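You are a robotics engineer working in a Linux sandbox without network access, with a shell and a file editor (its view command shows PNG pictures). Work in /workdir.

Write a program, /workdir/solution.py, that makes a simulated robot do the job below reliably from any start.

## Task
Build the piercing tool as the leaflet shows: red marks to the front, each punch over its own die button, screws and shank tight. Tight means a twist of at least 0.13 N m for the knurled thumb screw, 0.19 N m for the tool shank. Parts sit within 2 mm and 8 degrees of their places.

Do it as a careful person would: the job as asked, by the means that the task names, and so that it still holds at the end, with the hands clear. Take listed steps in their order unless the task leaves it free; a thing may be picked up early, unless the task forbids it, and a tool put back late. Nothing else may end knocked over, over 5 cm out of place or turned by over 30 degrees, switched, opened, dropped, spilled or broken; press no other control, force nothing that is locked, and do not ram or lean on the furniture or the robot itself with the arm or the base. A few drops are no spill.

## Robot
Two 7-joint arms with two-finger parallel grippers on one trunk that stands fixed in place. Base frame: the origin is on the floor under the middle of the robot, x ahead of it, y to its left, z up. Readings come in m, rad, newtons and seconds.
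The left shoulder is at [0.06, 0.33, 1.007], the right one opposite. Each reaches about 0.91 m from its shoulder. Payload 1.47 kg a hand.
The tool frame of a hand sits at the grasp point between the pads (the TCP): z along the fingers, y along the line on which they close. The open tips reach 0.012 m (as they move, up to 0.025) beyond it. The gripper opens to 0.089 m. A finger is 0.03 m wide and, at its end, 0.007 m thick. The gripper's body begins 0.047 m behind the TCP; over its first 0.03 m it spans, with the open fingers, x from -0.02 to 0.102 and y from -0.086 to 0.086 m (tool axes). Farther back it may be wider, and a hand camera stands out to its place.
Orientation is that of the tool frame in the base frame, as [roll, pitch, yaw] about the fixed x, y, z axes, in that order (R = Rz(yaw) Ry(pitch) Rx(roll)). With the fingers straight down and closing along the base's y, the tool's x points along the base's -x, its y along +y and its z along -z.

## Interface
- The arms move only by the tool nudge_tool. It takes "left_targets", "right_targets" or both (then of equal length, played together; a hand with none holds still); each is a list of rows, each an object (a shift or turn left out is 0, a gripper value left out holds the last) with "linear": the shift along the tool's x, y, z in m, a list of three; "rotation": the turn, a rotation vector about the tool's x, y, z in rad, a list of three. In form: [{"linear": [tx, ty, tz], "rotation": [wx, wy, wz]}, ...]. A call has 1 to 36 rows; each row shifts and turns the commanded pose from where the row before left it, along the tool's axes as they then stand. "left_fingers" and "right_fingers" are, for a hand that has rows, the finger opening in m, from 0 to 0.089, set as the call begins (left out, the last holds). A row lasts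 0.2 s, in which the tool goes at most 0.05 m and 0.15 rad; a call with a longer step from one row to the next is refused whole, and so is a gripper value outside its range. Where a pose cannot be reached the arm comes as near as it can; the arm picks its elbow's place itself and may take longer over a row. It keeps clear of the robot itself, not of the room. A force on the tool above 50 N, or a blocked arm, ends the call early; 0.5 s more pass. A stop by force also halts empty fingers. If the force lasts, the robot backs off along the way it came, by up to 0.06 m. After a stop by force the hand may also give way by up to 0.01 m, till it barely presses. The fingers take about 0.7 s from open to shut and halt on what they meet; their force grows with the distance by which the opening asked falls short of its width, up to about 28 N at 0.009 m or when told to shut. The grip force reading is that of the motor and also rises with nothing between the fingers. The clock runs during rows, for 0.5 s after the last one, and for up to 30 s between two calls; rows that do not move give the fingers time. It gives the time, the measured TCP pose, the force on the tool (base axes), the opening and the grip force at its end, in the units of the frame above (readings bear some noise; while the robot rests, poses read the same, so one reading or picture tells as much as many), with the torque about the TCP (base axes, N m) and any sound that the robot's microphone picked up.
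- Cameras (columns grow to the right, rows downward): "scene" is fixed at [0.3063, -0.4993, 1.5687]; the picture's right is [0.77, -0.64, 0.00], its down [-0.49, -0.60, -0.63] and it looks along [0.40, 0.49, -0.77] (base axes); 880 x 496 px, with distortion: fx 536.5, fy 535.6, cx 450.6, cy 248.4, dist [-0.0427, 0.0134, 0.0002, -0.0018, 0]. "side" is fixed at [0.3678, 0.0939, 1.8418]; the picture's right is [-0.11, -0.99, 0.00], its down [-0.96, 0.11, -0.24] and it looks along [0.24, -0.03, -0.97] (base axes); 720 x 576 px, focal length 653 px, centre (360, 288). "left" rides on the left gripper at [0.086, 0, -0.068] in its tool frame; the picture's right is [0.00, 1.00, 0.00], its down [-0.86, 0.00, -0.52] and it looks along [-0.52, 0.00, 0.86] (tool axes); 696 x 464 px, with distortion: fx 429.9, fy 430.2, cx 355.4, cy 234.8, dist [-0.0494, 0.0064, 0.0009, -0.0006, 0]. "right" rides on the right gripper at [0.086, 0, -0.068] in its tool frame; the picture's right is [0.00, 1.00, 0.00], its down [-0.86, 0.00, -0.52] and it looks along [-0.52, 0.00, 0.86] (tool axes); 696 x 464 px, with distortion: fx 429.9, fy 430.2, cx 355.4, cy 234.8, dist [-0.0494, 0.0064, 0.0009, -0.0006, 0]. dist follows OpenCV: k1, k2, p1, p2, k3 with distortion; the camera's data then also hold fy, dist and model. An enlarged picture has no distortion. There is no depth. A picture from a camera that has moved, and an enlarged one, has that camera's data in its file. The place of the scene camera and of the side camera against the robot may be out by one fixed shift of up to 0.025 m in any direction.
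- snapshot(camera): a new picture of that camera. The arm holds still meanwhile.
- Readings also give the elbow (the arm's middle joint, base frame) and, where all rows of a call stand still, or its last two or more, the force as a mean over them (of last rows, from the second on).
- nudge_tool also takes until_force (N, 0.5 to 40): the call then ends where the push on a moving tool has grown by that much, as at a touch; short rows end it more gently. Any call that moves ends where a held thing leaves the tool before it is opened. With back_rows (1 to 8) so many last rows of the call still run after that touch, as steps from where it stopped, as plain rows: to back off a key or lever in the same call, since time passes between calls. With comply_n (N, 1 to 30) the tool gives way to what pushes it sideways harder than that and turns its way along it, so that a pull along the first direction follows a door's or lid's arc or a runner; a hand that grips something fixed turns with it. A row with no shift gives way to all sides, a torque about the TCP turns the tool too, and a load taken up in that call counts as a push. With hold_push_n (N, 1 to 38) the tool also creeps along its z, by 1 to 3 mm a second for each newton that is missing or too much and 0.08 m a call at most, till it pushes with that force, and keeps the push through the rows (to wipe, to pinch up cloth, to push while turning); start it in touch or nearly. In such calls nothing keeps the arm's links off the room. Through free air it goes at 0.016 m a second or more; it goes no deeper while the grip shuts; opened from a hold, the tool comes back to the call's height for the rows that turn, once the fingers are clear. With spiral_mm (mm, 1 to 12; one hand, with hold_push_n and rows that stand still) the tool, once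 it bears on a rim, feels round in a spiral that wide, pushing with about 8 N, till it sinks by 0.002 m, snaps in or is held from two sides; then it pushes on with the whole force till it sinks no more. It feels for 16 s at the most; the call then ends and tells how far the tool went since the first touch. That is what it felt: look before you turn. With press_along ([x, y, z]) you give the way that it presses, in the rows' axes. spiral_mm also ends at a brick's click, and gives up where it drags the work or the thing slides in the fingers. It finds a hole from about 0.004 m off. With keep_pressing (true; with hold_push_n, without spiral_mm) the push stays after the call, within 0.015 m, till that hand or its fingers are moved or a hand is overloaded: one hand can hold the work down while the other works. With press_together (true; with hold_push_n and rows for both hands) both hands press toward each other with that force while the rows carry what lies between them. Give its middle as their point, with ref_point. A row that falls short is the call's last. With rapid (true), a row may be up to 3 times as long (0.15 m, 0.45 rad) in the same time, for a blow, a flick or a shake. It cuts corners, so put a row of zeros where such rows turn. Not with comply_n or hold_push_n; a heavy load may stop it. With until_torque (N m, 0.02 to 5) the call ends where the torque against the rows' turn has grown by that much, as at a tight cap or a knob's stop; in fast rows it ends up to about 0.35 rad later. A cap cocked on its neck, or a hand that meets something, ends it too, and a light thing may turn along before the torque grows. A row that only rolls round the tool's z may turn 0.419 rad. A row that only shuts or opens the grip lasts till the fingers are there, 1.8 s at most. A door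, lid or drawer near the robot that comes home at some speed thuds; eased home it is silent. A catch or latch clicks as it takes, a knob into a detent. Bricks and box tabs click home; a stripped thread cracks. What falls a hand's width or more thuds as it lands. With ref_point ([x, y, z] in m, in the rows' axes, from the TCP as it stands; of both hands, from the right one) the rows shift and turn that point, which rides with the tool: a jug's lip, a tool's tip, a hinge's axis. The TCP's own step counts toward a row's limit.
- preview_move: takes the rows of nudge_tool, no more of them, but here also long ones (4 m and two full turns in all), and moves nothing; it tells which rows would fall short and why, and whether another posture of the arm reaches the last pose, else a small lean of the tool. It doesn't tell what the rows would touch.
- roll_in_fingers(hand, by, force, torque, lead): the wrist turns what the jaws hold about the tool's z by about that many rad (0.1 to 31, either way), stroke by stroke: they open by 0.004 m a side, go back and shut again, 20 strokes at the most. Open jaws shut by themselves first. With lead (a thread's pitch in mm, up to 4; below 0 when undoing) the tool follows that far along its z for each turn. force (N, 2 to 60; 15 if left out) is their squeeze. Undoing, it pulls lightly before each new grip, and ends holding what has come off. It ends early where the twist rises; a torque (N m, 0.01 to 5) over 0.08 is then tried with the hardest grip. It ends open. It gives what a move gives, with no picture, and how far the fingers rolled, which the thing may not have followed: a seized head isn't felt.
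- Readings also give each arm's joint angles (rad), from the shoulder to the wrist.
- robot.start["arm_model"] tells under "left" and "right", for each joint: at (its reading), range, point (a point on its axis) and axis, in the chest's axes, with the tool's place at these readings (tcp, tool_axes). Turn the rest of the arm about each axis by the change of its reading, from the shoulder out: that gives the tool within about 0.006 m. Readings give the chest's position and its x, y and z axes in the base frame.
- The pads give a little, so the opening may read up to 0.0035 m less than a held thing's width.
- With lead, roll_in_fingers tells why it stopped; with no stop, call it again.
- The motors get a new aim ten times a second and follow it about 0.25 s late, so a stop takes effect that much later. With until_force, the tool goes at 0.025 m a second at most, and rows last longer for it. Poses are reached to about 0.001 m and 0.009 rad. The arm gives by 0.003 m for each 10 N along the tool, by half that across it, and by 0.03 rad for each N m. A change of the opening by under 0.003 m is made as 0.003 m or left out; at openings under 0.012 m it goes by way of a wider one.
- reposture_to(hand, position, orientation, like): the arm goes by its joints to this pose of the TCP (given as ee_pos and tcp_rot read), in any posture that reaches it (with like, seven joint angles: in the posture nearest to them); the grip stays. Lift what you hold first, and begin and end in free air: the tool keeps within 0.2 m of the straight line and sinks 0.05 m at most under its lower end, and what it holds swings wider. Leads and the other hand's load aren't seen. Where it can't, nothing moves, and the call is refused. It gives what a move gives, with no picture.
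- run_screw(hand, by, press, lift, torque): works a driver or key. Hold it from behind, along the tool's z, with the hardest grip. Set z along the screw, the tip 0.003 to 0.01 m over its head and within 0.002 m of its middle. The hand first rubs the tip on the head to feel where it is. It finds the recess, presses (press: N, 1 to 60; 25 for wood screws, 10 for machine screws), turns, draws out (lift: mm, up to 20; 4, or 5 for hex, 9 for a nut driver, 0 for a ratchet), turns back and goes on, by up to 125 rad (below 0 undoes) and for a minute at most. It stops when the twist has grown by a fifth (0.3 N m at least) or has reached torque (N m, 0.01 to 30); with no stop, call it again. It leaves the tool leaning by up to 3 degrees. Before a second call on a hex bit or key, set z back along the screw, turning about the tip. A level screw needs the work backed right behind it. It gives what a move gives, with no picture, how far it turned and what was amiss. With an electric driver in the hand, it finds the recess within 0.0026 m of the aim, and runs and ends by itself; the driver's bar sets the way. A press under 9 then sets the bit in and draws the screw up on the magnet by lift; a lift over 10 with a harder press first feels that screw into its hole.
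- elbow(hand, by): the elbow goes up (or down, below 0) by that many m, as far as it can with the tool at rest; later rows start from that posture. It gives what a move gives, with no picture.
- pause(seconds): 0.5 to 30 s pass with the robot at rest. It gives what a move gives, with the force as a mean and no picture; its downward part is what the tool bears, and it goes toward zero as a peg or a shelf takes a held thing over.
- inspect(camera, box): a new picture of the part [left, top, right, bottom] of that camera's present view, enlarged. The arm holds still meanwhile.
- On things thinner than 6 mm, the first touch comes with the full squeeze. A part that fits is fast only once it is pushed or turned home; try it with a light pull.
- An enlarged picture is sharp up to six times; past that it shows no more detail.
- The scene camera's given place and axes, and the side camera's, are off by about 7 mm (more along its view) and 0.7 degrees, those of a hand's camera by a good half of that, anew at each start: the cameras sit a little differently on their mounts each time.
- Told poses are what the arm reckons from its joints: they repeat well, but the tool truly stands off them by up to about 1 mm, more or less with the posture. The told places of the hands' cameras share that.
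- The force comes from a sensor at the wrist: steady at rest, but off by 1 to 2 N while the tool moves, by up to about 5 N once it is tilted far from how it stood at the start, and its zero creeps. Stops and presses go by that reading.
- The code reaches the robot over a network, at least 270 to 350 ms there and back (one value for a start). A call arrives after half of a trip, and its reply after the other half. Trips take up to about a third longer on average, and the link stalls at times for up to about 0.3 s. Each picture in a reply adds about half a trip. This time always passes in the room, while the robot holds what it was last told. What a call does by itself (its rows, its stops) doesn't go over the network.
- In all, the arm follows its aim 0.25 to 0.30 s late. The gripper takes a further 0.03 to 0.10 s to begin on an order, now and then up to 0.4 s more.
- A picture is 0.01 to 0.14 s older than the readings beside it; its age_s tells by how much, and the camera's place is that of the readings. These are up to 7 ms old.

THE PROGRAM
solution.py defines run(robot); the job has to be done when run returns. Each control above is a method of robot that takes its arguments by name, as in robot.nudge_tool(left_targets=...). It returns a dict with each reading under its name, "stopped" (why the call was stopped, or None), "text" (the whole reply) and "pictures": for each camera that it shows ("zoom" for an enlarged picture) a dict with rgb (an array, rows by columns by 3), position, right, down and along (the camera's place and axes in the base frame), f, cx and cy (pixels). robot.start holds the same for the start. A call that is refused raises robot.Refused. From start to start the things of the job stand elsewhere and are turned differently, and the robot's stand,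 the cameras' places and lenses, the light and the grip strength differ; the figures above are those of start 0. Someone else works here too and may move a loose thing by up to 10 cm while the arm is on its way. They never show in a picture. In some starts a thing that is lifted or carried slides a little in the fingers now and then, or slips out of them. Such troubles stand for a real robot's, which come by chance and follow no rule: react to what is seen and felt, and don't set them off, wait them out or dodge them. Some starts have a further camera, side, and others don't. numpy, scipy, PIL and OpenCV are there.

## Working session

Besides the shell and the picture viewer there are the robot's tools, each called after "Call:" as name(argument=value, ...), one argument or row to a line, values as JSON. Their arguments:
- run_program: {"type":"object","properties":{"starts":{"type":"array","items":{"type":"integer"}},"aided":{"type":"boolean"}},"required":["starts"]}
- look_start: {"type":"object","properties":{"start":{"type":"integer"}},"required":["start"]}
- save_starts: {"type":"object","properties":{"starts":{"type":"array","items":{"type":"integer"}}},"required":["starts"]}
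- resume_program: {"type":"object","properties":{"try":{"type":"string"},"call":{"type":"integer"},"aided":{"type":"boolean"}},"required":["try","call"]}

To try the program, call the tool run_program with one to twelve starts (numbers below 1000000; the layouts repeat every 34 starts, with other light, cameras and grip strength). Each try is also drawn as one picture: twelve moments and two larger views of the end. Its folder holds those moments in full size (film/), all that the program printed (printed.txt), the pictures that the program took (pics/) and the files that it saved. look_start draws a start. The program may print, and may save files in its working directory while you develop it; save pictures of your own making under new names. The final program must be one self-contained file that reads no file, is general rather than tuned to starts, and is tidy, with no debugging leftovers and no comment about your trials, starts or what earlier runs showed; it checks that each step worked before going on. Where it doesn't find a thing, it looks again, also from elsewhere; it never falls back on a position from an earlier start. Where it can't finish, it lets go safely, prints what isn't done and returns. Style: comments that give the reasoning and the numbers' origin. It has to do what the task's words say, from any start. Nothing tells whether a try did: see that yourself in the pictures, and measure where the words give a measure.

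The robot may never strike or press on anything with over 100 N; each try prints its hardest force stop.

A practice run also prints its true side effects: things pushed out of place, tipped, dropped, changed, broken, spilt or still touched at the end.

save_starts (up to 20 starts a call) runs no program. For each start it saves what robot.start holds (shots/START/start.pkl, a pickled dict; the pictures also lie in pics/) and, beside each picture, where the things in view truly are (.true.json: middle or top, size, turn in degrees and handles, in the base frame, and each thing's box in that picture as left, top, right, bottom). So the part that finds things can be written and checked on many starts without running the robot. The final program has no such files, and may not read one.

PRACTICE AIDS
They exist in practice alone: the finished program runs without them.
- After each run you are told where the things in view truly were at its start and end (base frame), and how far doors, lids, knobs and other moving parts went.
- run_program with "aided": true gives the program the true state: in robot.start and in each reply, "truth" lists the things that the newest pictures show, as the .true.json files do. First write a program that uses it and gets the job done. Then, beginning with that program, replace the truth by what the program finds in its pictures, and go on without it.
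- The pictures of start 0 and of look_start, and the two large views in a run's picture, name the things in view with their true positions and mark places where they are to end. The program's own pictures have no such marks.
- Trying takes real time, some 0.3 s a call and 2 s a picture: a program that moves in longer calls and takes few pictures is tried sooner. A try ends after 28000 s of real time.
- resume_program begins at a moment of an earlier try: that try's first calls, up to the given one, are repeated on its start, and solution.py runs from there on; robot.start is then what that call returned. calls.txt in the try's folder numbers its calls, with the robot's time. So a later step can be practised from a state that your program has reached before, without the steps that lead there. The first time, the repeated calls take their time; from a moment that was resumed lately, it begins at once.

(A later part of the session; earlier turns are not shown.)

```bash
cd /workdir; cat src/a_geometry.py src/b_parts.py
```

```text
"""Build the piercing tool as the leaflet shows it.

Both hand cameras map the table and are calibrated on the tool's base. Things are found
by fitting the edges of their known shapes to the pictures. Then, part by part in the
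leaflet's order, the program
  - chooses an arm and a grip that has room at both ends; if there is none, it first pushes
    or drags the part to a better place, or sets it down on the way for a new grip,
  - measures the part in the hand and its place in one picture, and lowers it by feel,
  - checks that it sits right, squares it up if it has play, and tightens it if it has a thread.
A part that has been moved, has slipped or has fallen is looked for and taken up anew.

Lengths are in m and angles in rad, unless mm or degrees are named.
"""
from collections import namedtuple
from contextlib import suppress
from copy import copy
from itertools import islice, product

import cv2
import numpy as np
from scipy import fft, ndimage
from scipy.optimize import least_squares
from scipy.spatial.transform import Rotation

MM = 0.001
DEG = np.pi / 180
EX, EY, EZ = np.eye(3)


class Trouble(Exception):
    """A step did not work out as planned."""


# ---------------------------------------------------------------- geometry
# A pose is a 4 x 4 matrix; stacks of poses have leading axes.

def turn(vector):
    return Rotation.from_rotvec(vector).as_matrix()


def turn_vector(matrix):
    return Rotation.from_matrix(matrix).as_rotvec()


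def pose(place=(0, 0, 0), axes=np.eye(3)):
    place, axes = np.asarray(place, float), np.asarray(axes, float)
    result = np.zeros(np.broadcast_shapes(place.shape[:-1], axes.shape[:-2]) + (4, 4))
    result[..., :3, :3], result[..., :3, 3], result[..., 3, 3] = axes, place, 1
    return result


def at_mm(x=0, y=0, z=0, yaw=0):
    return pose(np.array([x, y, z]) * MM, turn(EZ * yaw))


def inverse(frame):
    axes = np.swapaxes(frame[..., :3, :3], -1, -2)
    return pose(-(axes @ frame[..., :3, 3:])[..., 0], axes)


def carry(frame, points):
    """Points given in a frame, in the coordinates that the frame is given in."""
    return np.asarray(points) @ frame[:3, :3].T + frame[:3, 3]


def shifted(frame, shift):
    result = frame.copy()
    result[..., :3, 3] += shift
    return result


def turned_about(frame, point, vector):
    axes = turn(vector)
    return pose(point - axes @ point, axes) @ frame


def unit(vectors):
    return vectors / (np.linalg.norm(vectors, axis=-1, keepdims=True) + 1e-12)


def wrap(angle, period=2 * np.pi):
    return (angle + period / 2) % period - period / 2


def yaw_of(frame):
    return np.arctan2(frame[..., 1, 0], frame[..., 0, 0])


def tilt_of(frame):
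    return np.arccos(np.clip(frame[..., 2, 2], -1, 1))


def on_floor(frame, height):
    """The level pose under a frame, at that height."""
    return pose([*frame[:2, 3], height], turn(yaw_of(frame) * EZ))


def changed(frame, change):
    """A pose shifted along and turned about its own axes by six numbers."""
    return frame @ pose(change[:3], turn(change[3:]))


def difference(one, other):
    """The six numbers that change one pose into the other."""
    step = inverse(one) @ other
    return np.r_[step[:3, 3], turn_vector(step[:3, :3])]


def spread_in(frame, doubt):
    """Doubts along and about the axes that a frame is given in, as a covariance in its own."""
    back = inverse(frame)
    axes = back[:3, :3]
    adjoint = np.block([[axes, np.cross(back[:3, 3], axes.T).T], [np.zeros((3, 3)), axes]])
    return adjoint @ np.diag(np.square(doubt)) @ adjoint.T


def spread_about(frame, point, doubt):
    """The same for doubts about a point of the frame's own."""
    return spread_in(shifted(frame, -carry(frame, point)), doubt)


def apart(one, other):
    """Distance and angle between two poses."""
    return np.linalg.norm(difference(one, other).reshape(2, 3), axis=1)


def leaning(azimuth, lean):
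    """Tool axes with the fingers down, leaning toward azimuth, the camera on that side."""
    azimuth, lean = np.broadcast_arrays(azimuth, lean)
    out = np.stack([np.cos(azimuth), np.sin(azimuth), 0 * azimuth], -1)
    cos, sin = np.cos(lean)[..., None], np.sin(lean)[..., None]
    x, z = cos * out + sin * EZ, sin * out - cos * EZ
    return np.stack([x, np.cross(z, x), z], -1)


class Solid:
    """A box, or a cylinder about its z, for clearances and lines of sight."""

    def __init__(self, frame, half, round_=False):
        self.frame, self.half, self.round = frame, np.asarray(half, float), round_

    def moved(self, frame):
        return Solid(frame @ self.frame, self.half, self.round)

    def distance(self, points):
        local = np.abs((points - self.frame[:3, 3]) @ self.frame[:3, :3])
        if self.round:
            local = np.stack([np.hypot(local[..., 0], local[..., 1]), local[..., 2]], -1)
        over = local - (self.half[1:] if self.round else self.half)
        return np.linalg.norm(np.maximum(over, 0), axis=-1) + np.minimum(over.max(-1), 0)

    def cut(self, starts, rays, grow=0.0):
        """At what share of their length rays enter and leave the solid, grown by that much."""
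        start = (starts - self.frame[:3, 3]) @ self.frame[:3, :3]
        ray = rays @ self.frame[:3, :3] + 1e-9
        half = self.half + grow
        one, other = (-half - start) / ray, (half - start) / ray
        enter, leave = np.minimum(one, other).max(-1), np.maximum(one, other).min(-1)
        if self.round:
            start, ray = start[..., :2], ray[..., :2]
            square = (ray ** 2).sum(-1)
            middle = -(ray * start).sum(-1) / square
            spread = middle ** 2 - ((start ** 2).sum(-1) - half[0] ** 2) / square
            spread = np.where(spread > 0, np.sqrt(np.abs(spread)), -np.inf)
            enter, leave = np.maximum(enter, middle - spread), np.minimum(leave, middle + spread)
        return enter, leave

    def hides(self, eye, points, grow):
        enter, leave = self.cut(eye, points - eye, grow)
        return np.maximum(enter, 0) < np.minimum(leave, 1)

    def surface(self, spacing):
        """Points all over the solid's surface."""
        least = 3 if self.round else 2
        lines = [np.linspace(-h, h, max(least, int(np.ceil(2 * h / spacing)) + 1)) for h in self.half]
        grid = np.stack(np.meshgrid(*lines, indexing='ij'), -1).reshape(-1, 3)
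        grid = grid[(np.abs(grid) > self.half - 1e-9).any(1)]
        if self.round:
            flat = grid[:, :2]
            flat *= (np.abs(flat).max(1) / (np.linalg.norm(flat, axis=1) + 1e-12))[:, None]
        return carry(self.frame, grid)


def box(x, y, z):
    """A box between pairs of limits in mm."""
    limits = np.array([x, y, z], float) * MM
    return Solid(pose(limits.mean(1)), np.abs(limits[:, 1] - limits[:, 0]) / 2)


def post(diameter, z, x=0, y=0):
    """An upright cylinder; measures in mm."""
    half = np.array([diameter, diameter, z[1] - z[0]]) * MM / 2
    return Solid(at_mm(x, y, (z[0] + z[1]) / 2), half, True)


class Relief:
    """The height of all that stands on the table, on a grid of 1 mm.

    What lies above the relief can be reached, and left again, straight from above.
    """
    CORNER, SIZE = np.array([0.25, -0.75]), np.array([900, 1500])

    def __init__(self, solids, floor):
        heights = np.full(self.SIZE, floor, np.float32)
        for solid in solids:
            middle = solid.frame[:2, 3] - self.CORNER
            extent = np.abs(solid.frame[:2, :3]) @ solid.half
            low, high = np.clip(np.array([middle - extent, middle + extent]) / MM + [[0], [2]],
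                                0, self.SIZE).astype(int)
            cells = np.moveaxis(np.mgrid[low[0]:high[0], low[1]:high[1]], 0, -1)
            enter, leave = solid.cut(np.insert(cells * MM + self.CORNER, 2, 0, -1), EZ)
            patch = heights[low[0]:high[0], low[1]:high[1]]
            np.maximum(patch, np.where(enter < leave, leave, floor), out=patch)
        self.widened = {0: heights}

    def ground(self, x, y):
        """The height at these places of what is broad enough to bear a small part."""
        broad = cv2.morphologyEx(self.widened[0], cv2.MORPH_OPEN, np.ones((21, 21)))
        cells = [((value - start) / MM).astype(np.float32) for value, start in zip((x, y), self.CORNER)]
        return cv2.remap(broad, cells[1], cells[0], cv2.INTER_NEAREST, borderMode=cv2.BORDER_REPLICATE)

    def rise(self, frames, points, clearance):
        """How far each frame must rise for its points to clear all within so many mm sideways."""
        if clearance not in self.widened:
            # A square and a diamond together widen by a regular octagon.
            square = round(0.41 * clearance)
            heights = cv2.dilate(self.widened[0], np.ones((2 * square + 1,) * 2))
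            self.widened[clearance] = cv2.dilate(
                heights, cv2.getStructuringElement(cv2.MORPH_CROSS, (3, 3)), iterations=clearance - square)
        grid = (shifted(frames, -np.r_[self.CORNER, 0]).reshape(-1, 4, 4)[:, :3] / MM).astype(np.float32)
        points = np.insert(points, 3, 1, 1).T.astype(np.float32)
        result = np.zeros(len(grid))
        for first in range(0, len(grid), 100):
            x, y, z = np.swapaxes(grid[first:first + 100] @ points, 0, 1)
            under = cv2.remap(self.widened[clearance], y, x, cv2.INTER_NEAREST, borderMode=cv2.BORDER_REPLICATE)
            result[first:first + 100] = (under - z * MM).max(1)
        return result.reshape(frames.shape[:-2])


# ---------------------------------------------------------------- the parts
# Measures are in mm, taken from enlarged pictures of the parts. In the frame of
# a part x runs to the right and y to the rear as the leaflet shows it; the
# origin is the middle of its underside (of the top face for the base and the tray).

def circle(diameter, x=0, y=0):
    angles = np.linspace(0, 2 * np.pi, 48, endpoint=False)
    return np.stack([np.cos(angles), np.sin(angles)], 1) * diameter / 2 + [x, y]


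def chamfered(length, width, chamfer, x=0):
    a, b, c = length / 2, width / 2, chamfer
    half = np.array([[a, c - b], [a, b - c], [a - c, b], [c - a, b]])
    return np.vstack([half, -half]) + [x, 0]


def flatted(diameter, flat, x=0):
    """A circle with a flat at its front, as the die buttons and their seats have."""
    points = circle(diameter, x)
    points[:, 1] = np.maximum(points[:, 1], -flat)
    return points


def profile(kind, play, x=0):
    """The cutting profile of a punch, widened all round by play."""
    corners, radius = {'round': ([[0, 0]], 5), 'oblong': ([[0, 3], [0, -3]], 3),
                       'square': ([[4, 4], [-4, 4], [-4, -4], [4, -4]], 0.5),
                       'triangular': ([[0, 4.3], [-4.2, -3.2], [4.2, -3.2]], 0.8)}[kind]
    points = (np.array(corners)[:, None] + circle(2 * (radius + play))).reshape(-1, 2)
    return cv2.convexHull(points.astype(np.float32))[:, 0] + np.array([x, 0.0])


def straight_sides(outline):
    """The ends of an outline's straight sides."""
    sides = np.stack([outline, np.roll(outline, 1, 0)], 1)
    return list(sides[np.linalg.norm(sides[:, 0] - sides[:, 1], axis=1) > 4])


def ribbed(diameter, heights, upright):
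    """Points and directions of the ribs on a round wall: a knurl's upright ones, or a spring's coils."""
    points = np.vstack([np.insert(circle(diameter)[::2], 2, z, 1) for z in heights]) * MM
    return points, np.tile(EZ, (len(points), 1)) if upright else unit(np.cross(EZ, points))


RED, WARM, GREY, BLUE, BLACK = range(5)


class Shape:
    """What a thing looks like and the room that it takes.

    loops: (outline, height) of level edges, the top one first. walls: (outline, low, high)
    of upright walls, which show their two sides and the near half of their lower edge.
    mark: the middle of the red mark. hue: the colour of its top, and of its walls.
    lines: the ends of short, straight edges on the top, which tell how it is turned.
    grain: ribs, whose direction is known but not their place.
    underside: the shape that it has from below, in the same frame.
    """

    def __init__(self, solids, loops, walls=(), mark=None, hue=GREY, lines=(), grain=(), underside=None):
        self.solids, self.walls, self.hue, self.grain, self.underside = solids, walls, hue, grain, underside
        self.lines = [np.insert(ends, 2, loops[0][1], 1) * MM for ends in lines]
        self.mark = None if mark is None else (mark + np.outer([-3, 0, 3], EX)) * MM
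        points, tangents, index = [], [], []
        for number, (corners, z) in enumerate(list(loops) + [wall[:2] for wall in walls]):
            closed = np.vstack([corners, corners[:1]])
            run = np.r_[0, np.cumsum(np.linalg.norm(np.diff(closed, axis=0), axis=1))]
            # Long outlines are sampled more thinly, so that the holes keep their say.
            count = int(np.clip(run[-1] / 1.5, 24, 130))
            where = (np.arange(count) + 0.5) * run[-1] / count
            on = [np.stack([np.interp(where + ahead, run, closed[:, 0]),
                            np.interp(where + ahead, run, closed[:, 1]), 0 * where + z], 1)
                  for ahead in (0, -0.3, 0.3)]
            points.append(on[0] * MM)
            tangents.append(unit(on[2] - on[1]))
            index.append(np.full(count, number))
        self.points, self.tangents, self.loop = map(np.concatenate, (points, tangents, index))
        self.under = self.loop >= len(loops)
        self.hull = np.vstack([solid.surface(np.inf) for solid in solids])
        self.skin = np.vstack([solid.surface(8 * MM) for solid in solids])
        self.middle = (self.hull.min(0) + self.hull.max(0)) / 2
        # Points that show its colour: a small part may be seen from any side.
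        rim = self.loop == 0
        self.face = (0.3 * self.middle + 0.7 * self.skin if walls else
                     self.points[rim] + 3 * MM * np.cross(EZ, self.tangents[rim]))

    def seen_from(self, eye):
        return self.underside if self.underside and eye[2] < 0 else self

    def edges(self, eye):
        """Points, directions and loop numbers of the edges that are turned to the eye."""
        facing = (np.cross(self.tangents, EZ) * (eye - self.points)).sum(1) > 0
        keep = ~self.under | facing | (eye[2] < self.points[:, 2])
        points, tangents, loops = [self.points[keep]], [self.tangents[keep]], [self.loop[keep]]
        for number, (corners, low, high) in enumerate(self.walls):
            sight = (corners - eye[:2] / MM) @ [1, 1j]
            angles = np.angle(sight / sight.mean())
            if np.ptp(angles) < 2:
                heights = np.arange(low + 0.7, high, 1.4)
                for corner in corners[[angles.argmin(), angles.argmax()]]:
                    points.append((np.r_[corner, 0] + heights[:, None] * EZ) * MM)
                    tangents.append(np.tile(EZ, (len(heights), 1)))
                    loops.append(np.full(len(heights), -1 - number))
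        return np.vstack(points), np.vstack(tangents), np.concatenate(loops)


STATIONS = {'round': -43, 'square': -20, 'oblong': 20, 'triangular': 43}
DOWEL_HOLES = [(-31, -19), (49, 19)]
SCREW_HOLES = [(-31, 19), (31, -19)]
PILLARS = [-78, 78]
PILLAR_HEIGHT = 100
BASE_HEIGHT = 22
TRAY_HEIGHT = 24


def plate(length, width, height, chamfer, holes, marked=True, solids=(), loops=(), hue=GREY, channel=0):
    """channel: the depth of a groove along its underside, into which the holes on its middle line open."""
    outline, sides = chamfered(length, width, chamfer), np.outer([length, width], [-0.5, 0.5])
    below = [(outline, 0)] + [(hole, channel * (np.abs(hole[:, 1]).max() < width / 4)) for hole in holes]
    # An unmarked plate looks the same from both sides, and one with a stud cannot lie on its face.
    underside = Shape([box(*sides, (channel, height))], below, hue=hue) if marked and not solids else None
    return Shape([box(*sides, (0, height)), *solids], [(loop, height) for loop in [outline] + holes] + list(loops),
                 mark=(-47, 2.5 - width / 2, height) if marked else None, hue=hue, underside=underside)


def fixing_holes(dowel=8.7, screw=7):
    return [circle(dowel, *at) for at in DOWEL_HOLES] + [circle(screw, *at) for at in SCREW_HOLES]


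def stand(length, width, rail_x, rail_length):
    """A board with two rails, on which plates wait."""
    rails = [box((x - 4, x + 4), (-rail_length / 2, rail_length / 2), (6, 18)) for x in (-rail_x, rail_x)]
    return Shape([box((-length / 2, length / 2), (-width / 2, width / 2), (0, 6))] + rails,
                 [(chamfered(length, width, 4), 6)]
                 + [(chamfered(8, rail_length, 0.1, x), 18) for x in (-rail_x, rail_x)], hue=WARM)


BASE = Shape(
    [box((-100, 100), (-50, 50), (-BASE_HEIGHT, 0)), box((-122, 122), (-12, 12), (-BASE_HEIGHT, -6))]
    + [post(14, (0, PILLAR_HEIGHT), x) for x in PILLARS],
    [(outline, 0) for outline in [chamfered(200, 100, 8)] + fixing_holes(8.2, 6.7) + [circle(14, x) for x in PILLARS]]
    + [(circle(10.2, x), PILLAR_HEIGHT) for x in PILLARS], mark=(-47, -47.5, 0))
PACKING = plate(116, 56, 6, 2, fixing_holes(8.8, 7.1) + [circle(13.5, x) for x in STATIONS.values()])
DIE = plate(116, 56, 13, 2, fixing_holes() + [flatted(18.7, 7.3, x) for x in STATIONS.values()])
STRIPPER = plate(116, 56, 12, 2, fixing_holes() + [profile(k, 0.75, x) for k, x in STATIONS.items()],
                 hue=WARM, channel=4)
HOLDER = plate(190, 46, 12, 6,
               [circle(14.5, x) for x in PILLARS] + [profile(k, 0.3, x) for k, x in STATIONS.items()],
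               solids=[post(10, (12, 34))], loops=[(circle(9), 34)])
BACKING = plate(190, 36, 8, 6, [circle(15.3, x) for x in PILLARS] + [circle(11.4)], marked=False)
RACK = stand(116, 336, 39, 326)
STAND = stand(120, 60, 41, 46)

DOWEL = Shape([post(8, (2, 45)), post(6, (0, 47))], [(circle(6), 47), (circle(8), 45), (circle(6), 0)],
              [(circle(8), 2, 45)])
SCREW = Shape([post(19.3, (36, 52)), post(6, (0, 36))], [(circle(19.3), 52)],
              [(circle(19.3), 36, 52), (circle(6), 1.5, 36)], hue=BLACK)
# The top coil shows its outline at the middle of the wire, which stands 2.5 mm higher.
SPRING = Shape([post(25.6, (0, 53.5)), post(1, (53.5, 56), -10), post(1, (53.5, 56), 10)],
               [(circle(25.6), 53.5), (circle(16), 53.5)], [(circle(25.6), 2.5, 53.5)],
               hue=WARM, grain=[ribbed(25.6, range(5, 55, 5), False)])
# Its lower end is knurled and has the threaded hole.
SHANK = Shape([post(25, (0, 38.5)), post(21, (38.5, 42))], [(circle(21), 42), (circle(10), 0)],
              [(circle(25), 0, 11), (circle(25), 11, 38.5)], grain=[ribbed(25, range(2, 11, 2), True)])
COLOURS = dict(zip(STATIONS, (GREY, WARM, BLUE, BLACK)))
# A button's lower end is stepped.
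BUTTONS = {kind: Shape([post(17.4, (1.5, 13), y=0.3), post(14, (0, 13))],
                       [(flatted(17.8, 6.9), 13), (profile(kind, 0.5), 13),
                        (flatted(16.2, 6.1), 0), (profile(kind, 0.7), 0)], [(flatted(18, 7), 1.5, 13)],
                       hue=hue, lines=[[(-4.8, -6.9), (4.8, -6.9)]] + straight_sides(profile(kind, 0.6)))
           for kind, hue in COLOURS.items()}
PUNCHES = {kind: Shape([post(15.9, (44, 51.2)), post(6, (0, 44)), post(14.4, (51.2, 52))],
                       [(circle(14.4), 52), (circle(15.9), 51.2)],
                       [(circle(15.9), 44, 51.2), (profile(kind, 0), 1.5, 44)], hue=hue)
           for kind, hue in COLOURS.items()}

# Where the small parts wait on the tray; the long ones stand 18 mm deep in holes.
COLUMNS = [-75, -25, 25, 75]
TRAY_PLACES = {
    **{f'{kind} die button': (x, -110, 0) for kind, x in zip(STATIONS, COLUMNS)},
    **{f'{kind} punch': (x, -50, -18) for kind, x in zip(STATIONS, COLUMNS)},
    'left dowel pin': (-75, 5, -18), 'right dowel pin': (-25, 5, -18),
    'left thumb screw': (25, 5, -18), 'right thumb screw': (75, 5, -18),
    'left die spring': (-75, 65, 0), 'right die spring': (-17, 65, 0), 'tool shank': (40, 65, 0)}
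TRAY = Shape([box((-100, 100), (-140, 140), (-TRAY_HEIGHT, 0))], [(chamfered(200, 280, 4), 0)])
# The leaflet is known by its foot; it leans back by 29 degrees.
LEAFLET = Shape([box((-225, 225), (0, 100), (0, 310)).moved(pose(axes=turn(-29 * DEG * EX)))],
                [(np.array([[-213, 0], [213, 0]]), 0)])
LEAFLET.face = np.linspace([-0.213, 0.008, 0], [0.213, 0.008, 0], 40)


# ---------------------------------------------------------------- the hand
OPEN = 0.089


def tip_reach(gap):
    """How far the fingertips are beyond the TCP: they swing on links of 55 mm."""
    return (np.sqrt(55 ** 2 - (gap / MM / 2 - 9) ** 2) - 30) * MM


def finger_solids(gap):
    """The fingers and their links in the tool's frame, as the other hand's camera shows them."""
    inner, tip = gap / MM / 2, tip_reach(gap) / MM
    elbow = 59 + 0.38 * (gap / MM - 18) - inner
    pieces = [(15.2, (-0.2, 3), (-42, 0.3)), (16.3, (2, 7), (-42, -1)), (10, (7, 14), (-42, -4)),
              (9, (14, 20), (-45, -22)), (15, (2, 18), (-65, -37)), (8, (14, 32), (-68, -45)),
              (8, (30, elbow), (-90, -55))]
    return [box((-x, x), side * np.add(y, inner), np.add(z, tip)) for x, y, z in pieces for side in (-1, 1)]


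# The two edges of each open pad that the hand camera sees against the room, in a
# frame between the pads with y toward the tips.
PADS = Shape([box((-15, 15), (-19, 19), (z, 1.06 * z)) for z in (-44.45, 44.45)],
             [(np.array(edge), z) for z in (-44.45, 44.45) for edge in ([[-15, 2], [-15, 16]], [[-12, 19], [12, 19]])])
PADS_ON_TOOL = pose(EZ * (tip_reach(OPEN) - 19 * MM), turn(EX * np.pi / 2))
# The gripper's body, its plug, the camera and the wrist, whose knuckle may stand to any side.
HAND_BODY = [box((-23, 31), (-53, 53), (-75, -44)), box((-38, 38), (-53, 53), (-150, -75)),
             box((-59, -30), (-19, 19), (-118, -76)), box((68, 106), (-15, 15), (-110, -60)),
             post(100, (-200, -150)), post(240, (-295, -200))]
BODY_POINTS = np.vstack([solid.surface(22 * MM if solid.round else 11 * MM) for solid in HAND_BODY])


def hand_points(*gaps):
    """Points all over the hand, closer together than the thinnest obstacle, with the fingers at each gap."""
    return np.vstack([BODY_POINTS] + [solid.surface(7 * MM) for gap in gaps for solid in finger_solids(gap)])
```

```bash
cd /workdir; cat src/e_grips.py src/f_scene.py
```

```text
# ---------------------------------------------------------------- grips
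AZIMUTHS = np.arange(0, 360, 10) * DEG
ROUND = len(AZIMUTHS)
# tool: the hand's pose in the part's frame. costs: for that pose turned about the part's z to each azimuth.
Grip = namedtuple('Grip', 'tool width costs')
ANY_WAY = np.ones(ROUND, bool)
# With the pads on a plate's long sides; on a button's round side, or one of them flat on its flat.
ACROSS = np.abs(wrap(AZIMUTHS, np.pi)) < DEG
OFF_THE_FLAT = ACROSS | (np.abs(wrap(AZIMUTHS, np.pi)) > 45 * DEG)


def grips(width, top, depths, suits=ANY_WAY, leans=range(0, 55, 5), offsets=(0,), frame=pose(), most=15):
    """Ways to hold a part, with measures in mm and degrees.

    The base stands at the very end of an upright hand's reach, so the hand leans about
    the line on which the fingers close; a corner of the pads is then their lowest point.
    depths: of that corner below the top. suits: the azimuths that do. offsets: along x.
    most: how far in from that corner the part may be held.
    """
    result = []
    for lean, depth, offset in product(np.multiply(leans, DEG), depths, offsets):
        # The place on the pad's tip edge that has the middle of the contact over it.
        inward = min(max(depth / (3 * abs(np.sin(lean)) + 1e-6), 4), most)
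        edge = np.array([np.copysign(15 - inward, -lean) * MM, 0, tip_reach(width * MM)])
        place, axes = np.array([offset, 0, top - depth + inward * abs(np.sin(lean))]) * MM, leaning(0., lean)
        # Deep, upright grips near the middle hold best; leaning back, the camera sees little of the place.
        cost = (0.4 * (lean / (30 * DEG)) ** 2 + 3 * (1 - depth / max(depths)) + ((offset - offsets[0]) / 15) ** 2
                + 1.0 * (lean < 0))
        result.append(Grip(frame @ pose(place - axes @ edge, axes), width * MM, np.where(suits, cost, np.inf)))
    return result


def plate_grips(width, height, depths):
    return grips(width, height, depths, ACROSS, range(-20, 50, 5), sorted(range(-24, 25, 6), key=abs))


def flip_grips(width, height):
    """Ways to hold a plate that is upside down or on end: from either face, with the whole range of leans.

    It is turned over by two quarter turns of the hand, and stood on end between them.
    """
    return [grip for frame in (pose(), turned_about(pose(), EZ * height / 2 * MM, np.pi * EX))
            for grip in grips(width, height, (0.7 * height, height + 3), ACROSS, (-30, -15, 0, 15, 30, 40, 50),
                              (0, -8, 8, -16, 16, -24, 24), frame)]


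def rail_grips():
    """Ways to hold the rack by one of its rails, with the fingertips clear of its board."""
    return [grip for yaw in (90, -90) for grip in grips(8, 18, [8], ACROSS, range(0, 45, 10), (0, -35, 35, -70, 70),
                                                        at_mm(39, yaw=yaw * DEG))]


def side_grips(shape, width, heights, depths):
    """Ways to hold a round part that lies on its side: at these heights along it, that far past its axis.

    To stand it up the hand turns by 90 degrees, from as far back as its camera allows
    to as far forward as its wrist does, or the other way.
    """
    body, result = shape.solids[0], []
    axis = carry(body.frame, np.outer(np.arange(-body.half[2], body.half[2], MM / 2), EZ))
    for way in (-1, 1):
        for grip in grips(width, 0, depths, ANY_WAY, (-40, -35, -30, 0, 25, 50, 55, 60), np.multiply(heights, way),
                          pose(axes=turn(-way * 90 * DEG * EY))):
            # The pads touch it along a line, which has to be long enough to keep it from swinging.
            x, _, z = carry(inverse(grip.tool), axis).T
            contact = np.sum((np.abs(x) < 15 * MM) & (z < tip_reach(grip.width))) / 2
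            if contact > 3:
                result.append(grip._replace(costs=np.full(ROUND, 20 / contact)))
    return result


def end_grips(width):
    """Ways to hold a part that stands on its head, from which the hand can turn far enough to lay it down."""
    return grips(width, 0, [24], ANY_WAY, (-40, -35, -30, 50, 55, 60), (0, -5, 5), pose(axes=turn(np.pi * EX)))


# A punch in its seat is held by one or the other corner of the pads, to keep clear of the holder's stud.
HEAD_GRIPS = (grips(16, 52, (6, 5.3), leans=range(5, 25, 5), most=2)
              + grips(16, 52, [6], leans=(0, 5), offsets=[-26], most=2))


# ---------------------------------------------------------------- the job's parts

class Thing:
    """Something on the table; frame is None till it has been found."""

    def __init__(self, name, shape):
        self.name, self.shape, self.frame = name, shape, None

    @property
    def solids(self):
        return [] if self.frame is None else [solid.moved(self.frame) for solid in self.shape.solids]

    @property
    def middle(self):
        return carry(self.frame, self.shape.middle)


class Part(Thing):
    """A part of the tool, with measures in mm.

    seat: where on the base it is put. guide: the name of the thing that it is lined up
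    with. entry: how far above the seat it first meets something. drop: how far above the
    seat it may be let go, to slide home. turns: in how many ways round it fits.
    thread: how far it is then screwed down, and twist: how tightly (N m).
    play: how far it can turn each way in its seat (rad), if it has to be centred there.
    """

    def __init__(self, name, shape, grips, seat, guide, entry, drop, turns=1, side_grips=(),
                 thread=0, twist=0, play=0):
        super().__init__(name, shape)
        self.grips, self.side_grips, self.turns = grips, list(side_grips), turns
        self.seat, self.guide, self.twist, self.play = at_mm(*seat), guide, twist, play
        self.entry, self.drop, self.thread = entry * MM, drop * MM, thread * MM
        self.is_plate, self.is_punch = name not in TRAY_PLACES, shape in PUNCHES.values()
        # A pin needs its hole in the tray to stand.
        self.stands = self.is_plate or TRAY_PLACES[name][2] == 0
        self.on_tray, self.fallen, self.seated, self.done = not self.is_plate, False, False, False
        # Half turns about its long and its short axis, and whether it may have made one, as a plate that falls can.
        self.flips = [turned_about(pose(), shape.middle, np.pi * axis) for axis in (EX, EY)]
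        self.may_be_over = False
        # The tilt at which it lies when fallen: a punch rests on its head's rim and its tip.
        self.lies = 85 if self.is_punch else 90
        # The tilts and rolls that it may come to rest at: on either end, unless these are alike, or
        # on its side. A button may lie any way round; a punch lies on a flat.
        rolls = range(0, 360, 30) if shape.lines else (90, 210, 330) if turns == 1 else [0]
        self.reversible = shape in (DOWEL, SPRING)
        self.rests = [(0, 0)] + [(180, 0)] * (not self.reversible) + [(self.lies, roll) for roll in rolls]
        # Spots where it seemed to be, but the fingers met nothing.
        self.ghosts = []
        # The points that must be over their places when it goes in: its axis, or a plate's ends.
        self.leading = np.outer([-0.4, 0.4], EX) * np.ptp(shape.hull[:, 0]) * self.is_plate

    @property
    def is_over(self):
        return self.frame is not None and tilt_of(self.frame) > 135 * DEG

    @property
    def is_on_end(self):
        return self.is_plate and self.frame is not None and 45 * DEG < tilt_of(self.frame) < 135 * DEG

    def grounded(self, axes):
        """Its pose on level ground with these axes."""
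        middle, skin = axes @ self.shape.middle, self.shape.skin @ axes.T
        return pose(-np.r_[middle[:2], skin[:, 2].min()], axes)

    def posture(self, tilt=0, roll=0):
        """The same when it is rolled about its axis and tipped over, in degrees."""
        return self.grounded(turn(tilt * DEG * EY) @ turn(roll * DEG * EZ))


def leaflet_steps():
    """The parts in the order of the leaflet's steps 2 to 12."""
    sides = ('left', 'right')
    return [
        *[Part(f'{side} dowel pin', DOWEL, grips(8, 47, (22, 16)), (*at, -12), 'base', 12, 2, ROUND,
               side_grips(DOWEL, 8, (26, 32, 38), [2.3])) for side, at in zip(sides, DOWEL_HOLES)],
        Part('packing plate', PACKING, plate_grips(56, 6, (10, 7.5, 4.5)), (0, 0, 0), 'base', 35, 6, 1,
             flip_grips(56, 6)),
        Part('die plate', DIE, plate_grips(56, 13, (14, 11.5, 9)), (0, 0, 6), 'base', 29, 3, 1, flip_grips(56, 13)),
        *[Part(f'{kind} die button', BUTTONS[kind], grips(17, 13, (7, 5.5), OFF_THE_FLAT), (x, 0, 6), 'die plate',
               13, 9, 1, side_grips(BUTTONS[kind], 17, range(-5, 17, 3), (17, 12, 7, 5)))
          for kind, x in STATIONS.items()],
        Part('stripper plate', STRIPPER, plate_grips(56, 12, (11, 8.5)), (0, 0, 19), 'base', 16, 2, 1,
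             flip_grips(56, 12)),
        *[Part(f'{side} thumb screw', SCREW, grips(20, 52, (15, 12, 9)), (*at, 0), 'stripper plate', 31, 10, ROUND,
               side_grips(SCREW, 20, (42, 46, 50), (8, 5)) + end_grips(6), thread=5, twist=0.13)
          for side, at in zip(sides, SCREW_HOLES)],
        *[Part(f'{side} die spring', SPRING, grips(26, 56, (32, 24)), (x, 0, 0), 'base', PILLAR_HEIGHT, 45, ROUND,
               side_grips(SPRING, 26, (34, 44), (11, 7))) for side, x in zip(sides, PILLARS)],
        Part('punch holder', HOLDER, plate_grips(46, 12, (13, 10)) + grips(10, 34, (20, 16)),
             (0, 0, 56), 'base', 44, 3),
        *[Part(f'{kind} punch', PUNCHES[kind], grips(16, 52, (12, 9, 6.5)), (x, 0, 24), 'punch holder', 44, 20, turns,
               side_grips(PUNCHES[kind], 16, (46, 49, 52), (6, 4.5)) + end_grips(stem), play=play * DEG)
          for (kind, x), turns, stem, play in zip(STATIONS.items(), (ROUND, 4, 2, 1), (10, 9, 6, 9), (0, 0, 10, 0))],
        Part('backing plate', BACKING, plate_grips(36, 8, (12, 9, 6.5)), (0, 0, 76), 'base', 24, 2, 2),
        Part('tool shank', SHANK, grips(25, 42, (30, 22)), (0, 0, 90), 'base', 5, 0, ROUND,
             side_grips(SHANK, 25, (24, 32), (11, 7)) + end_grips(25), thread=6, twist=0.19)]


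# ---------------------------------------------------------------- the scene
# Where a part is to be put: as in Part, and with no guide for a bare spot.
Place = namedtuple('Place', 'frame guide entry drop')
Match = namedtuple('Match', 'score frame')
# A plate may lean on a rail with a long side or with one end; its top is about 10 mm over its origin.
LEANS = [turned_about(pose(), EZ * 10 * MM, lean * DEG) for lean in (0 * EX, 22 * EX, -22 * EX, 11 * EY, -11 * EY)]
# The table's front edge is this far before the base's middle.
FRONT_EDGE = 0.225
# What lies against a wall may seem to be in it, by less than one of these shifts.
NUDGES = pose(3 * MM * np.array([EX, -EX, EY, -EY]))
# The doubt about what stands flat on the table.
ON_TABLE = (0.01, 0.01, 1e-5, 1e-5, 1e-5, 0.1)


class Scene:
    """What is known of the table and of the things on it."""

    def __init__(self):
        self.parts = leaflet_steps()
        fixtures = [Thing(*named) for named in (('base', BASE), ('tray', TRAY), ('stand', STAND), ('leaflet', LEAFLET))]
        # The rack lies loose on the table; its seat is where it is first found.
        self.rack = Part('rack', RACK, rail_grips(), (), None, 0, 0)
        self.things = {thing.name: thing for thing in fixtures + [self.rack] + self.parts}
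        self.base = self.things['base']
        # Till the base has told the table's height, the usual one of a bench serves.
        self.table = 0.74

    def solids(self, *without):
        return [solid for thing in self.things.values() if thing not in without for solid in thing.solids]

    def screens(self, *without):
        """What blocks the view: the solids, a little lower, so that parts flush with them still show."""
        return [Solid(solid.frame, solid.half - EZ * 1.5 * MM, solid.round) for solid in self.solids(*without)]

    def relief(self, *without):
        return Relief(self.solids(*without), self.table)

    def skyline(self, *without):
        """The relief to travel over, as if the tallest loose thing could be anywhere."""
        # That is a spring on the tray; before the survey, reckon with the pillars' height.
        known = self.things['tray'].frame is not None
        floor = TRAY_HEIGHT + 56 if known else BASE_HEIGHT + PILLAR_HEIGHT
        return Relief(self.solids(*without), self.table + floor * MM)

    def is_on_table(self, point):
        """Whether a point is over the table and before the leaflet."""
        ahead, left = point[:2] - self.base.frame[:2, 3]
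        leaflet = self.things['leaflet']
        return ahead > -FRONT_EDGE and left < FENCE and all(
            solid.distance(point) > 15 * MM for solid in leaflet.solids)

    def seat_of(self, part):
        """Where a part belongs, going by the thing that it is lined up with."""
        guide = self.things[part.guide]
        frame = guide.frame @ (part.seat if guide is self.base else inverse(guide.seat) @ part.seat)
        return Place(frame, guide, part.entry, part.drop)

    def tray_place(self, part):
        tray, place = self.things['tray'], TRAY_PLACES[part.name]
        return Place(tray.frame @ at_mm(*place), tray, -place[2] * MM, -place[2] * MM / 2)

    def places(self, part):
        """Its seat, and its place on the tray if it has one."""
        on_tray = not part.is_plate and self.things['tray'].frame is not None
        return [self.seat_of(part)] + ([self.tray_place(part)] if on_tray else [])

    def is_seated(self, part):
        """Whether a part's frame is at its seat, or down the thread from there, as nearly as pictures can tell."""
        step = difference(self.seat_of(part).frame, part.frame)
        return (np.hypot(*step[:2]) < 3 * MM and -part.thread - 3 * MM < step[2] < 3 * MM
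                and tilt_of(part.frame) < 4 * DEG and abs(wrap(step[5], 2 * np.pi / part.turns)) < 15 * DEG)

    def settled(self, part, frame):
        """A part's pose, with what a picture tells poorly taken from the hole or the ground that bears it."""
        if part.is_plate:
            flat = on_floor(frame, self.table) @ (part.flips[0] if frame[2, 2] < 0 else pose())
            moves = carry(flat, part.shape.hull) - carry(frame, part.shape.hull)
            return flat if np.abs(moves).max() < 3.5 * MM else frame
        for place in self.places(part):
            x, y, z = carry(inverse(place.frame), carry(frame, part.shape.middle)) - part.shape.middle
            if np.hypot(x, y) < 3 * MM and z < place.entry - 3 * MM and tilt_of(frame) < 8 * DEG:
                return place.frame @ pose([x, y, max(z, -part.thread)])
        # Of two ends that are alike, the one toward the robot serves as the top.
        if part.reversible and frame[0, 2] > 0 and tilt_of(frame) > 30 * DEG:
            frame = turned_about(frame, carry(frame, part.shape.middle), np.pi * frame[:3, 1])
        rise = self.relief(part).rise(NUDGES @ frame, part.shape.skin, 0).min()
        return shifted(frame, EZ * rise * (abs(rise) < 2.5 * MM))

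    def candidates(self, views, plans, shape, doubt, hidden_by=(), guesses=(), starts=(pose(),)):
        """Poses of a shape that the pictures bear out, the best first, each with its likeness."""
        yaws = np.arange(-180, 0 if shape.mark is None else 180, 4)
        guesses = [*guesses] + [frame for plan in plans for frame in matches([plan], shape, yaws, 3)]
        frames = [fit(views, shape, frame @ start, SEARCH, doubt, hidden_by).frame
                  for frame, start in product(guesses, starts)]
        return sorted((Match(likeness(views, shape, frame, hidden_by), frame) for frame in frames),
                      key=lambda match: -match.score)

    def find_base(self, views):
        for lift in (0, -0.03, 0.03):
            plan = Plan(views, self.table + BASE_HEIGHT * MM + lift)
            score, frame = self.candidates(views, [plan], BASE, LEVEL)[0]
            if score > 0.5:
                self.base.frame = frame
                return True
        return False

    def find_plates(self, views):
        """Give each loose plate the place that suits it best, and no place to two things."""
        plates = [part for part in self.parts if part.is_plate and not (part.seated or part.is_over)]
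        # Their tops are about 13 mm above the table, or 27 mm on the rails.
        plans = [Plan(views, self.table + height * MM) for height in (13, 27)]
        found = [(score, frame, plate) for plate in plates for score, frame in
                 self.candidates(views, plans, plate.shape, (0.01,) * 3 + (0.3, 0.15, 0.1), starts=LEANS)]
        for score, frame, plate in sorted(found, key=lambda match: -match[0]):
            others = [part.frame for part in self.parts if part.frame is not None and part not in plates]
            if plate in plates and score > 0.35 and all(apart(frame, other)[0] > 30 * MM for other in others):
                plate.frame = frame
                plates.remove(plate)

    def find_rack(self, views):
        """Plates may hide most of the rack; at first, the packing plate waits on its front end."""
        guess, packing = self.rack.frame, self.things['packing plate'].frame
        if guess is None and packing is not None:
            guess = on_floor(packing, self.table) @ at_mm(y=128)
        plates = [solid for part in self.parts for solid in part.solids]
        self.rack.frame = self.candidates(views, [Plan(views, self.table + 6 * MM)], RACK, ON_TABLE, plates,
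                                          [guess] * (guess is not None), [at_mm(x) for x in (0, -5, 5)])[0].frame

    def find_tray(self, views):
        """Find the tray, and with it the small parts that still wait on it."""
        tray = self.things['tray']
        plan = Plan(views, self.table + TRAY_HEIGHT * MM)
        score, frame = self.candidates(views, [plan], TRAY, ON_TABLE)[0]
        if score < 0.5:
            return

        def springs_show(way):
            tops = carry(way, np.array([np.add(place, (10, 0, 54)) * MM for name, place in TRAY_PLACES.items()
                                        if 'spring' in name]))
            return sum((hues(view.colours(tops))[:, WARM] * view.sees(tops)).sum() for view in views)
        # Its outline is the same both ways round; the yellow springs tell the rear.
        tray.frame = max((frame, frame @ at_mm(yaw=np.pi)),
                         key=springs_show if tray.frame is None else lambda way: -apart(way, tray.frame)[1])
        for part in self.parts:
            if part.on_tray:
                part.frame = self.tray_place(part).frame

    def find_fixtures(self, views):
        """Find the things that the hands only have to keep clear of."""
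        backing = self.things['backing plate']
        if backing.frame is not None:
            under = on_floor(backing.frame, self.table)
            self.things['stand'].frame = fit(views, STAND, under, SEARCH, np.divide(ON_TABLE, 3), backing.solids).frame
        feet = matches([Plan(views, self.table + 6 * MM)], LEAFLET, np.arange(-130, -50, 1.5), 5)
        self.things['leaflet'].frame = next((foot for foot in feet if foot[0, 3] > self.base.frame[0, 3]), None)

    def expected(self, part):
        """Poses that a part may well have: where it was, in its seat or stuck on the way in, or on the tray."""
        frames = [shifted(place.frame, EZ * height) for place in self.places(part)
                  for height in np.arange(-part.thread, place.entry + MM, 5 * MM)]
        return frames + [part.frame] * (part.frame is not None)

    def rate(self, views, part, guesses, blurs, leaning_=False):
        """Fit a part from each guess. Returns scores and poses, the best first.

        What floats, or is sunk in other things, scores less, unless the part is expected there.
        So does what is partly out of the pictures, or where the part was felt for in vain.
        """
        relief, hidden, expected = self.relief(part), self.screens(part), np.array(self.expected(part))
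        doubt = (8 * MM,) * 3 + (0.2,) * 3 if part.is_plate or leaning_ else (5 * MM, 5 * MM, 1.5 * MM, 0.05, 0.05, 0.2)
        rated = []
        for guess in guesses:
            frame = fit(views, part.shape, guess, blurs, spread_about(guess, part.shape.middle, doubt), hidden).frame
            rises = relief.rise(NUDGES @ frame, part.shape.skin, 0)
            amiss = abs(rises).min()
            if leaning_:
                # It may be in a hole, which the relief does not have; with more freedom, more is asked of it.
                amiss = max(-rises.max(), 0) + 4.5 * MM
            elif tilt_of(frame) < 15 * DEG and np.linalg.norm(expected[:, :3, 3] - frame[:3, 3], axis=1).min() < 4 * MM:
                amiss = 0
            score = likeness(views, part.shape, frame, hidden, lenience=0.5 if part.is_plate else 0.15)
            score *= min(1, 0.15 + np.mean([view.sees(carry(frame, part.shape.face)) for view in views]))
            ghosts = sum(np.linalg.norm(carry(frame, part.shape.middle) - spot) < 10 * MM for spot in part.ghosts)
            rated.append(Match(score - np.clip(50 * amiss - 0.15, 0, 0.35) - 0.12 * ghosts, frame))
        return sorted(rated, key=lambda match: -match.score)

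    def suspects(self, view, part):
        """Where one wide picture suggests that a moved or fallen part may be, the likeliest first."""
        guesses, relief = [], self.relief(part)
        if part.is_plate:
            # On the table, on rails, on the base or across the pins.
            for height in (13, 27, 40, 60):
                plans, yaws = [Plan([view], self.table + height * MM)], np.arange(0, 360, 4)
                found = matches(plans, part.shape, yaws, 3)
                if part.may_be_over:
                    found += matches(plans, part.shape, yaws, 2, pose(axes=turn(np.pi * EX)))
                guesses += [frame @ lean for frame, lean in product(found, LEANS)]
        else:
            for tilt in (part.lies, 0 if part.stands else 180):
                # Its plainest outline is that of its body or head: the sides if it lies, else the top.
                posture, lying = part.posture(tilt), tilt == part.lies
                heights = carry(posture, part.shape.solids[0].surface(np.inf))[:, 2]
                level = heights.mean() if lying else heights.max()
                guesses += matches([Plan([view], level, relief, self.solids(part))], part.shape,
                                   np.arange(0, 360, 7.5 if lying else 90), 40, shifted(posture, -EZ * level))
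        guesses = [frame for frame in guesses if self.is_on_table(carry(frame, part.shape.middle))]
        spots = []
        for score, frame in self.rate([view], part, guesses + self.expected(part), SEARCH):
            middle = carry(frame, part.shape.middle)
            if score > 0.25 and all(np.linalg.norm(middle - spot) > 25 * MM for spot in spots):
                spots.append(middle)
                yield frame

    def identify(self, views, part, suspect):
        """The score and the pose of a part at or near a suspect in close views, however it lies or stands."""
        middle = carry(suspect, part.shape.middle)
        guesses = [suspect] + [frame for frame in self.expected(part) if apart(frame, suspect)[0] < 20 * MM]
        if part.is_plate:
            guesses += [suspect @ lean for lean in LEANS[1:]]
            guesses += [suspect @ lean @ flip for lean, flip in product(LEANS, part.flips) if part.may_be_over]
        else:
            ground = carry(suspect, part.shape.skin)[:, 2].min()
            plans = [Plan([view], ground + 8 * MM, None, self.screens(part), middle[:2]) for view in views]
            for tilt, roll in part.rests:
                yaws = np.arange(0, 360, 6) if tilt % 180 else np.arange(0, 360 / part.turns, 12)
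                guesses += matches(plans, part.shape, yaws, 3, shifted(part.posture(tilt, roll), -EZ * 8 * MM))
        return self.rate(views, part, guesses, SEARCH[2:] if part.is_plate else REFINE)[0]

    def identify_leaning(self, views, part, suspect):
        """The same for a small part that leans on something or is jammed in a hole; this takes several views."""
        middle, guesses = carry(suspect, part.shape.middle), []
        for lift in (-8 * MM, 0, 8 * MM):
            plans = [Plan([view], middle[2] + lift, None, self.screens(part), middle[:2]) for view in views]
            for tilt in (15, 35, 55, 73, 107, 125, 145, 165)[:4 if part.reversible else 8]:
                posture = pose(axes=turn(tilt * DEG * EY)) @ pose(-part.shape.middle)
                guesses += matches(plans, part.shape, np.arange(0, 360, 10), 2, posture)
        guesses = [frame @ at_mm(yaw=roll * DEG) for _, frame in self.rate(views, part, guesses, SEARCH[4:], True)[:3]
                   for roll in np.arange(0, 360 / part.turns, 30)]
        return self.rate(views, part, guesses, REFINE, True)[0]
```

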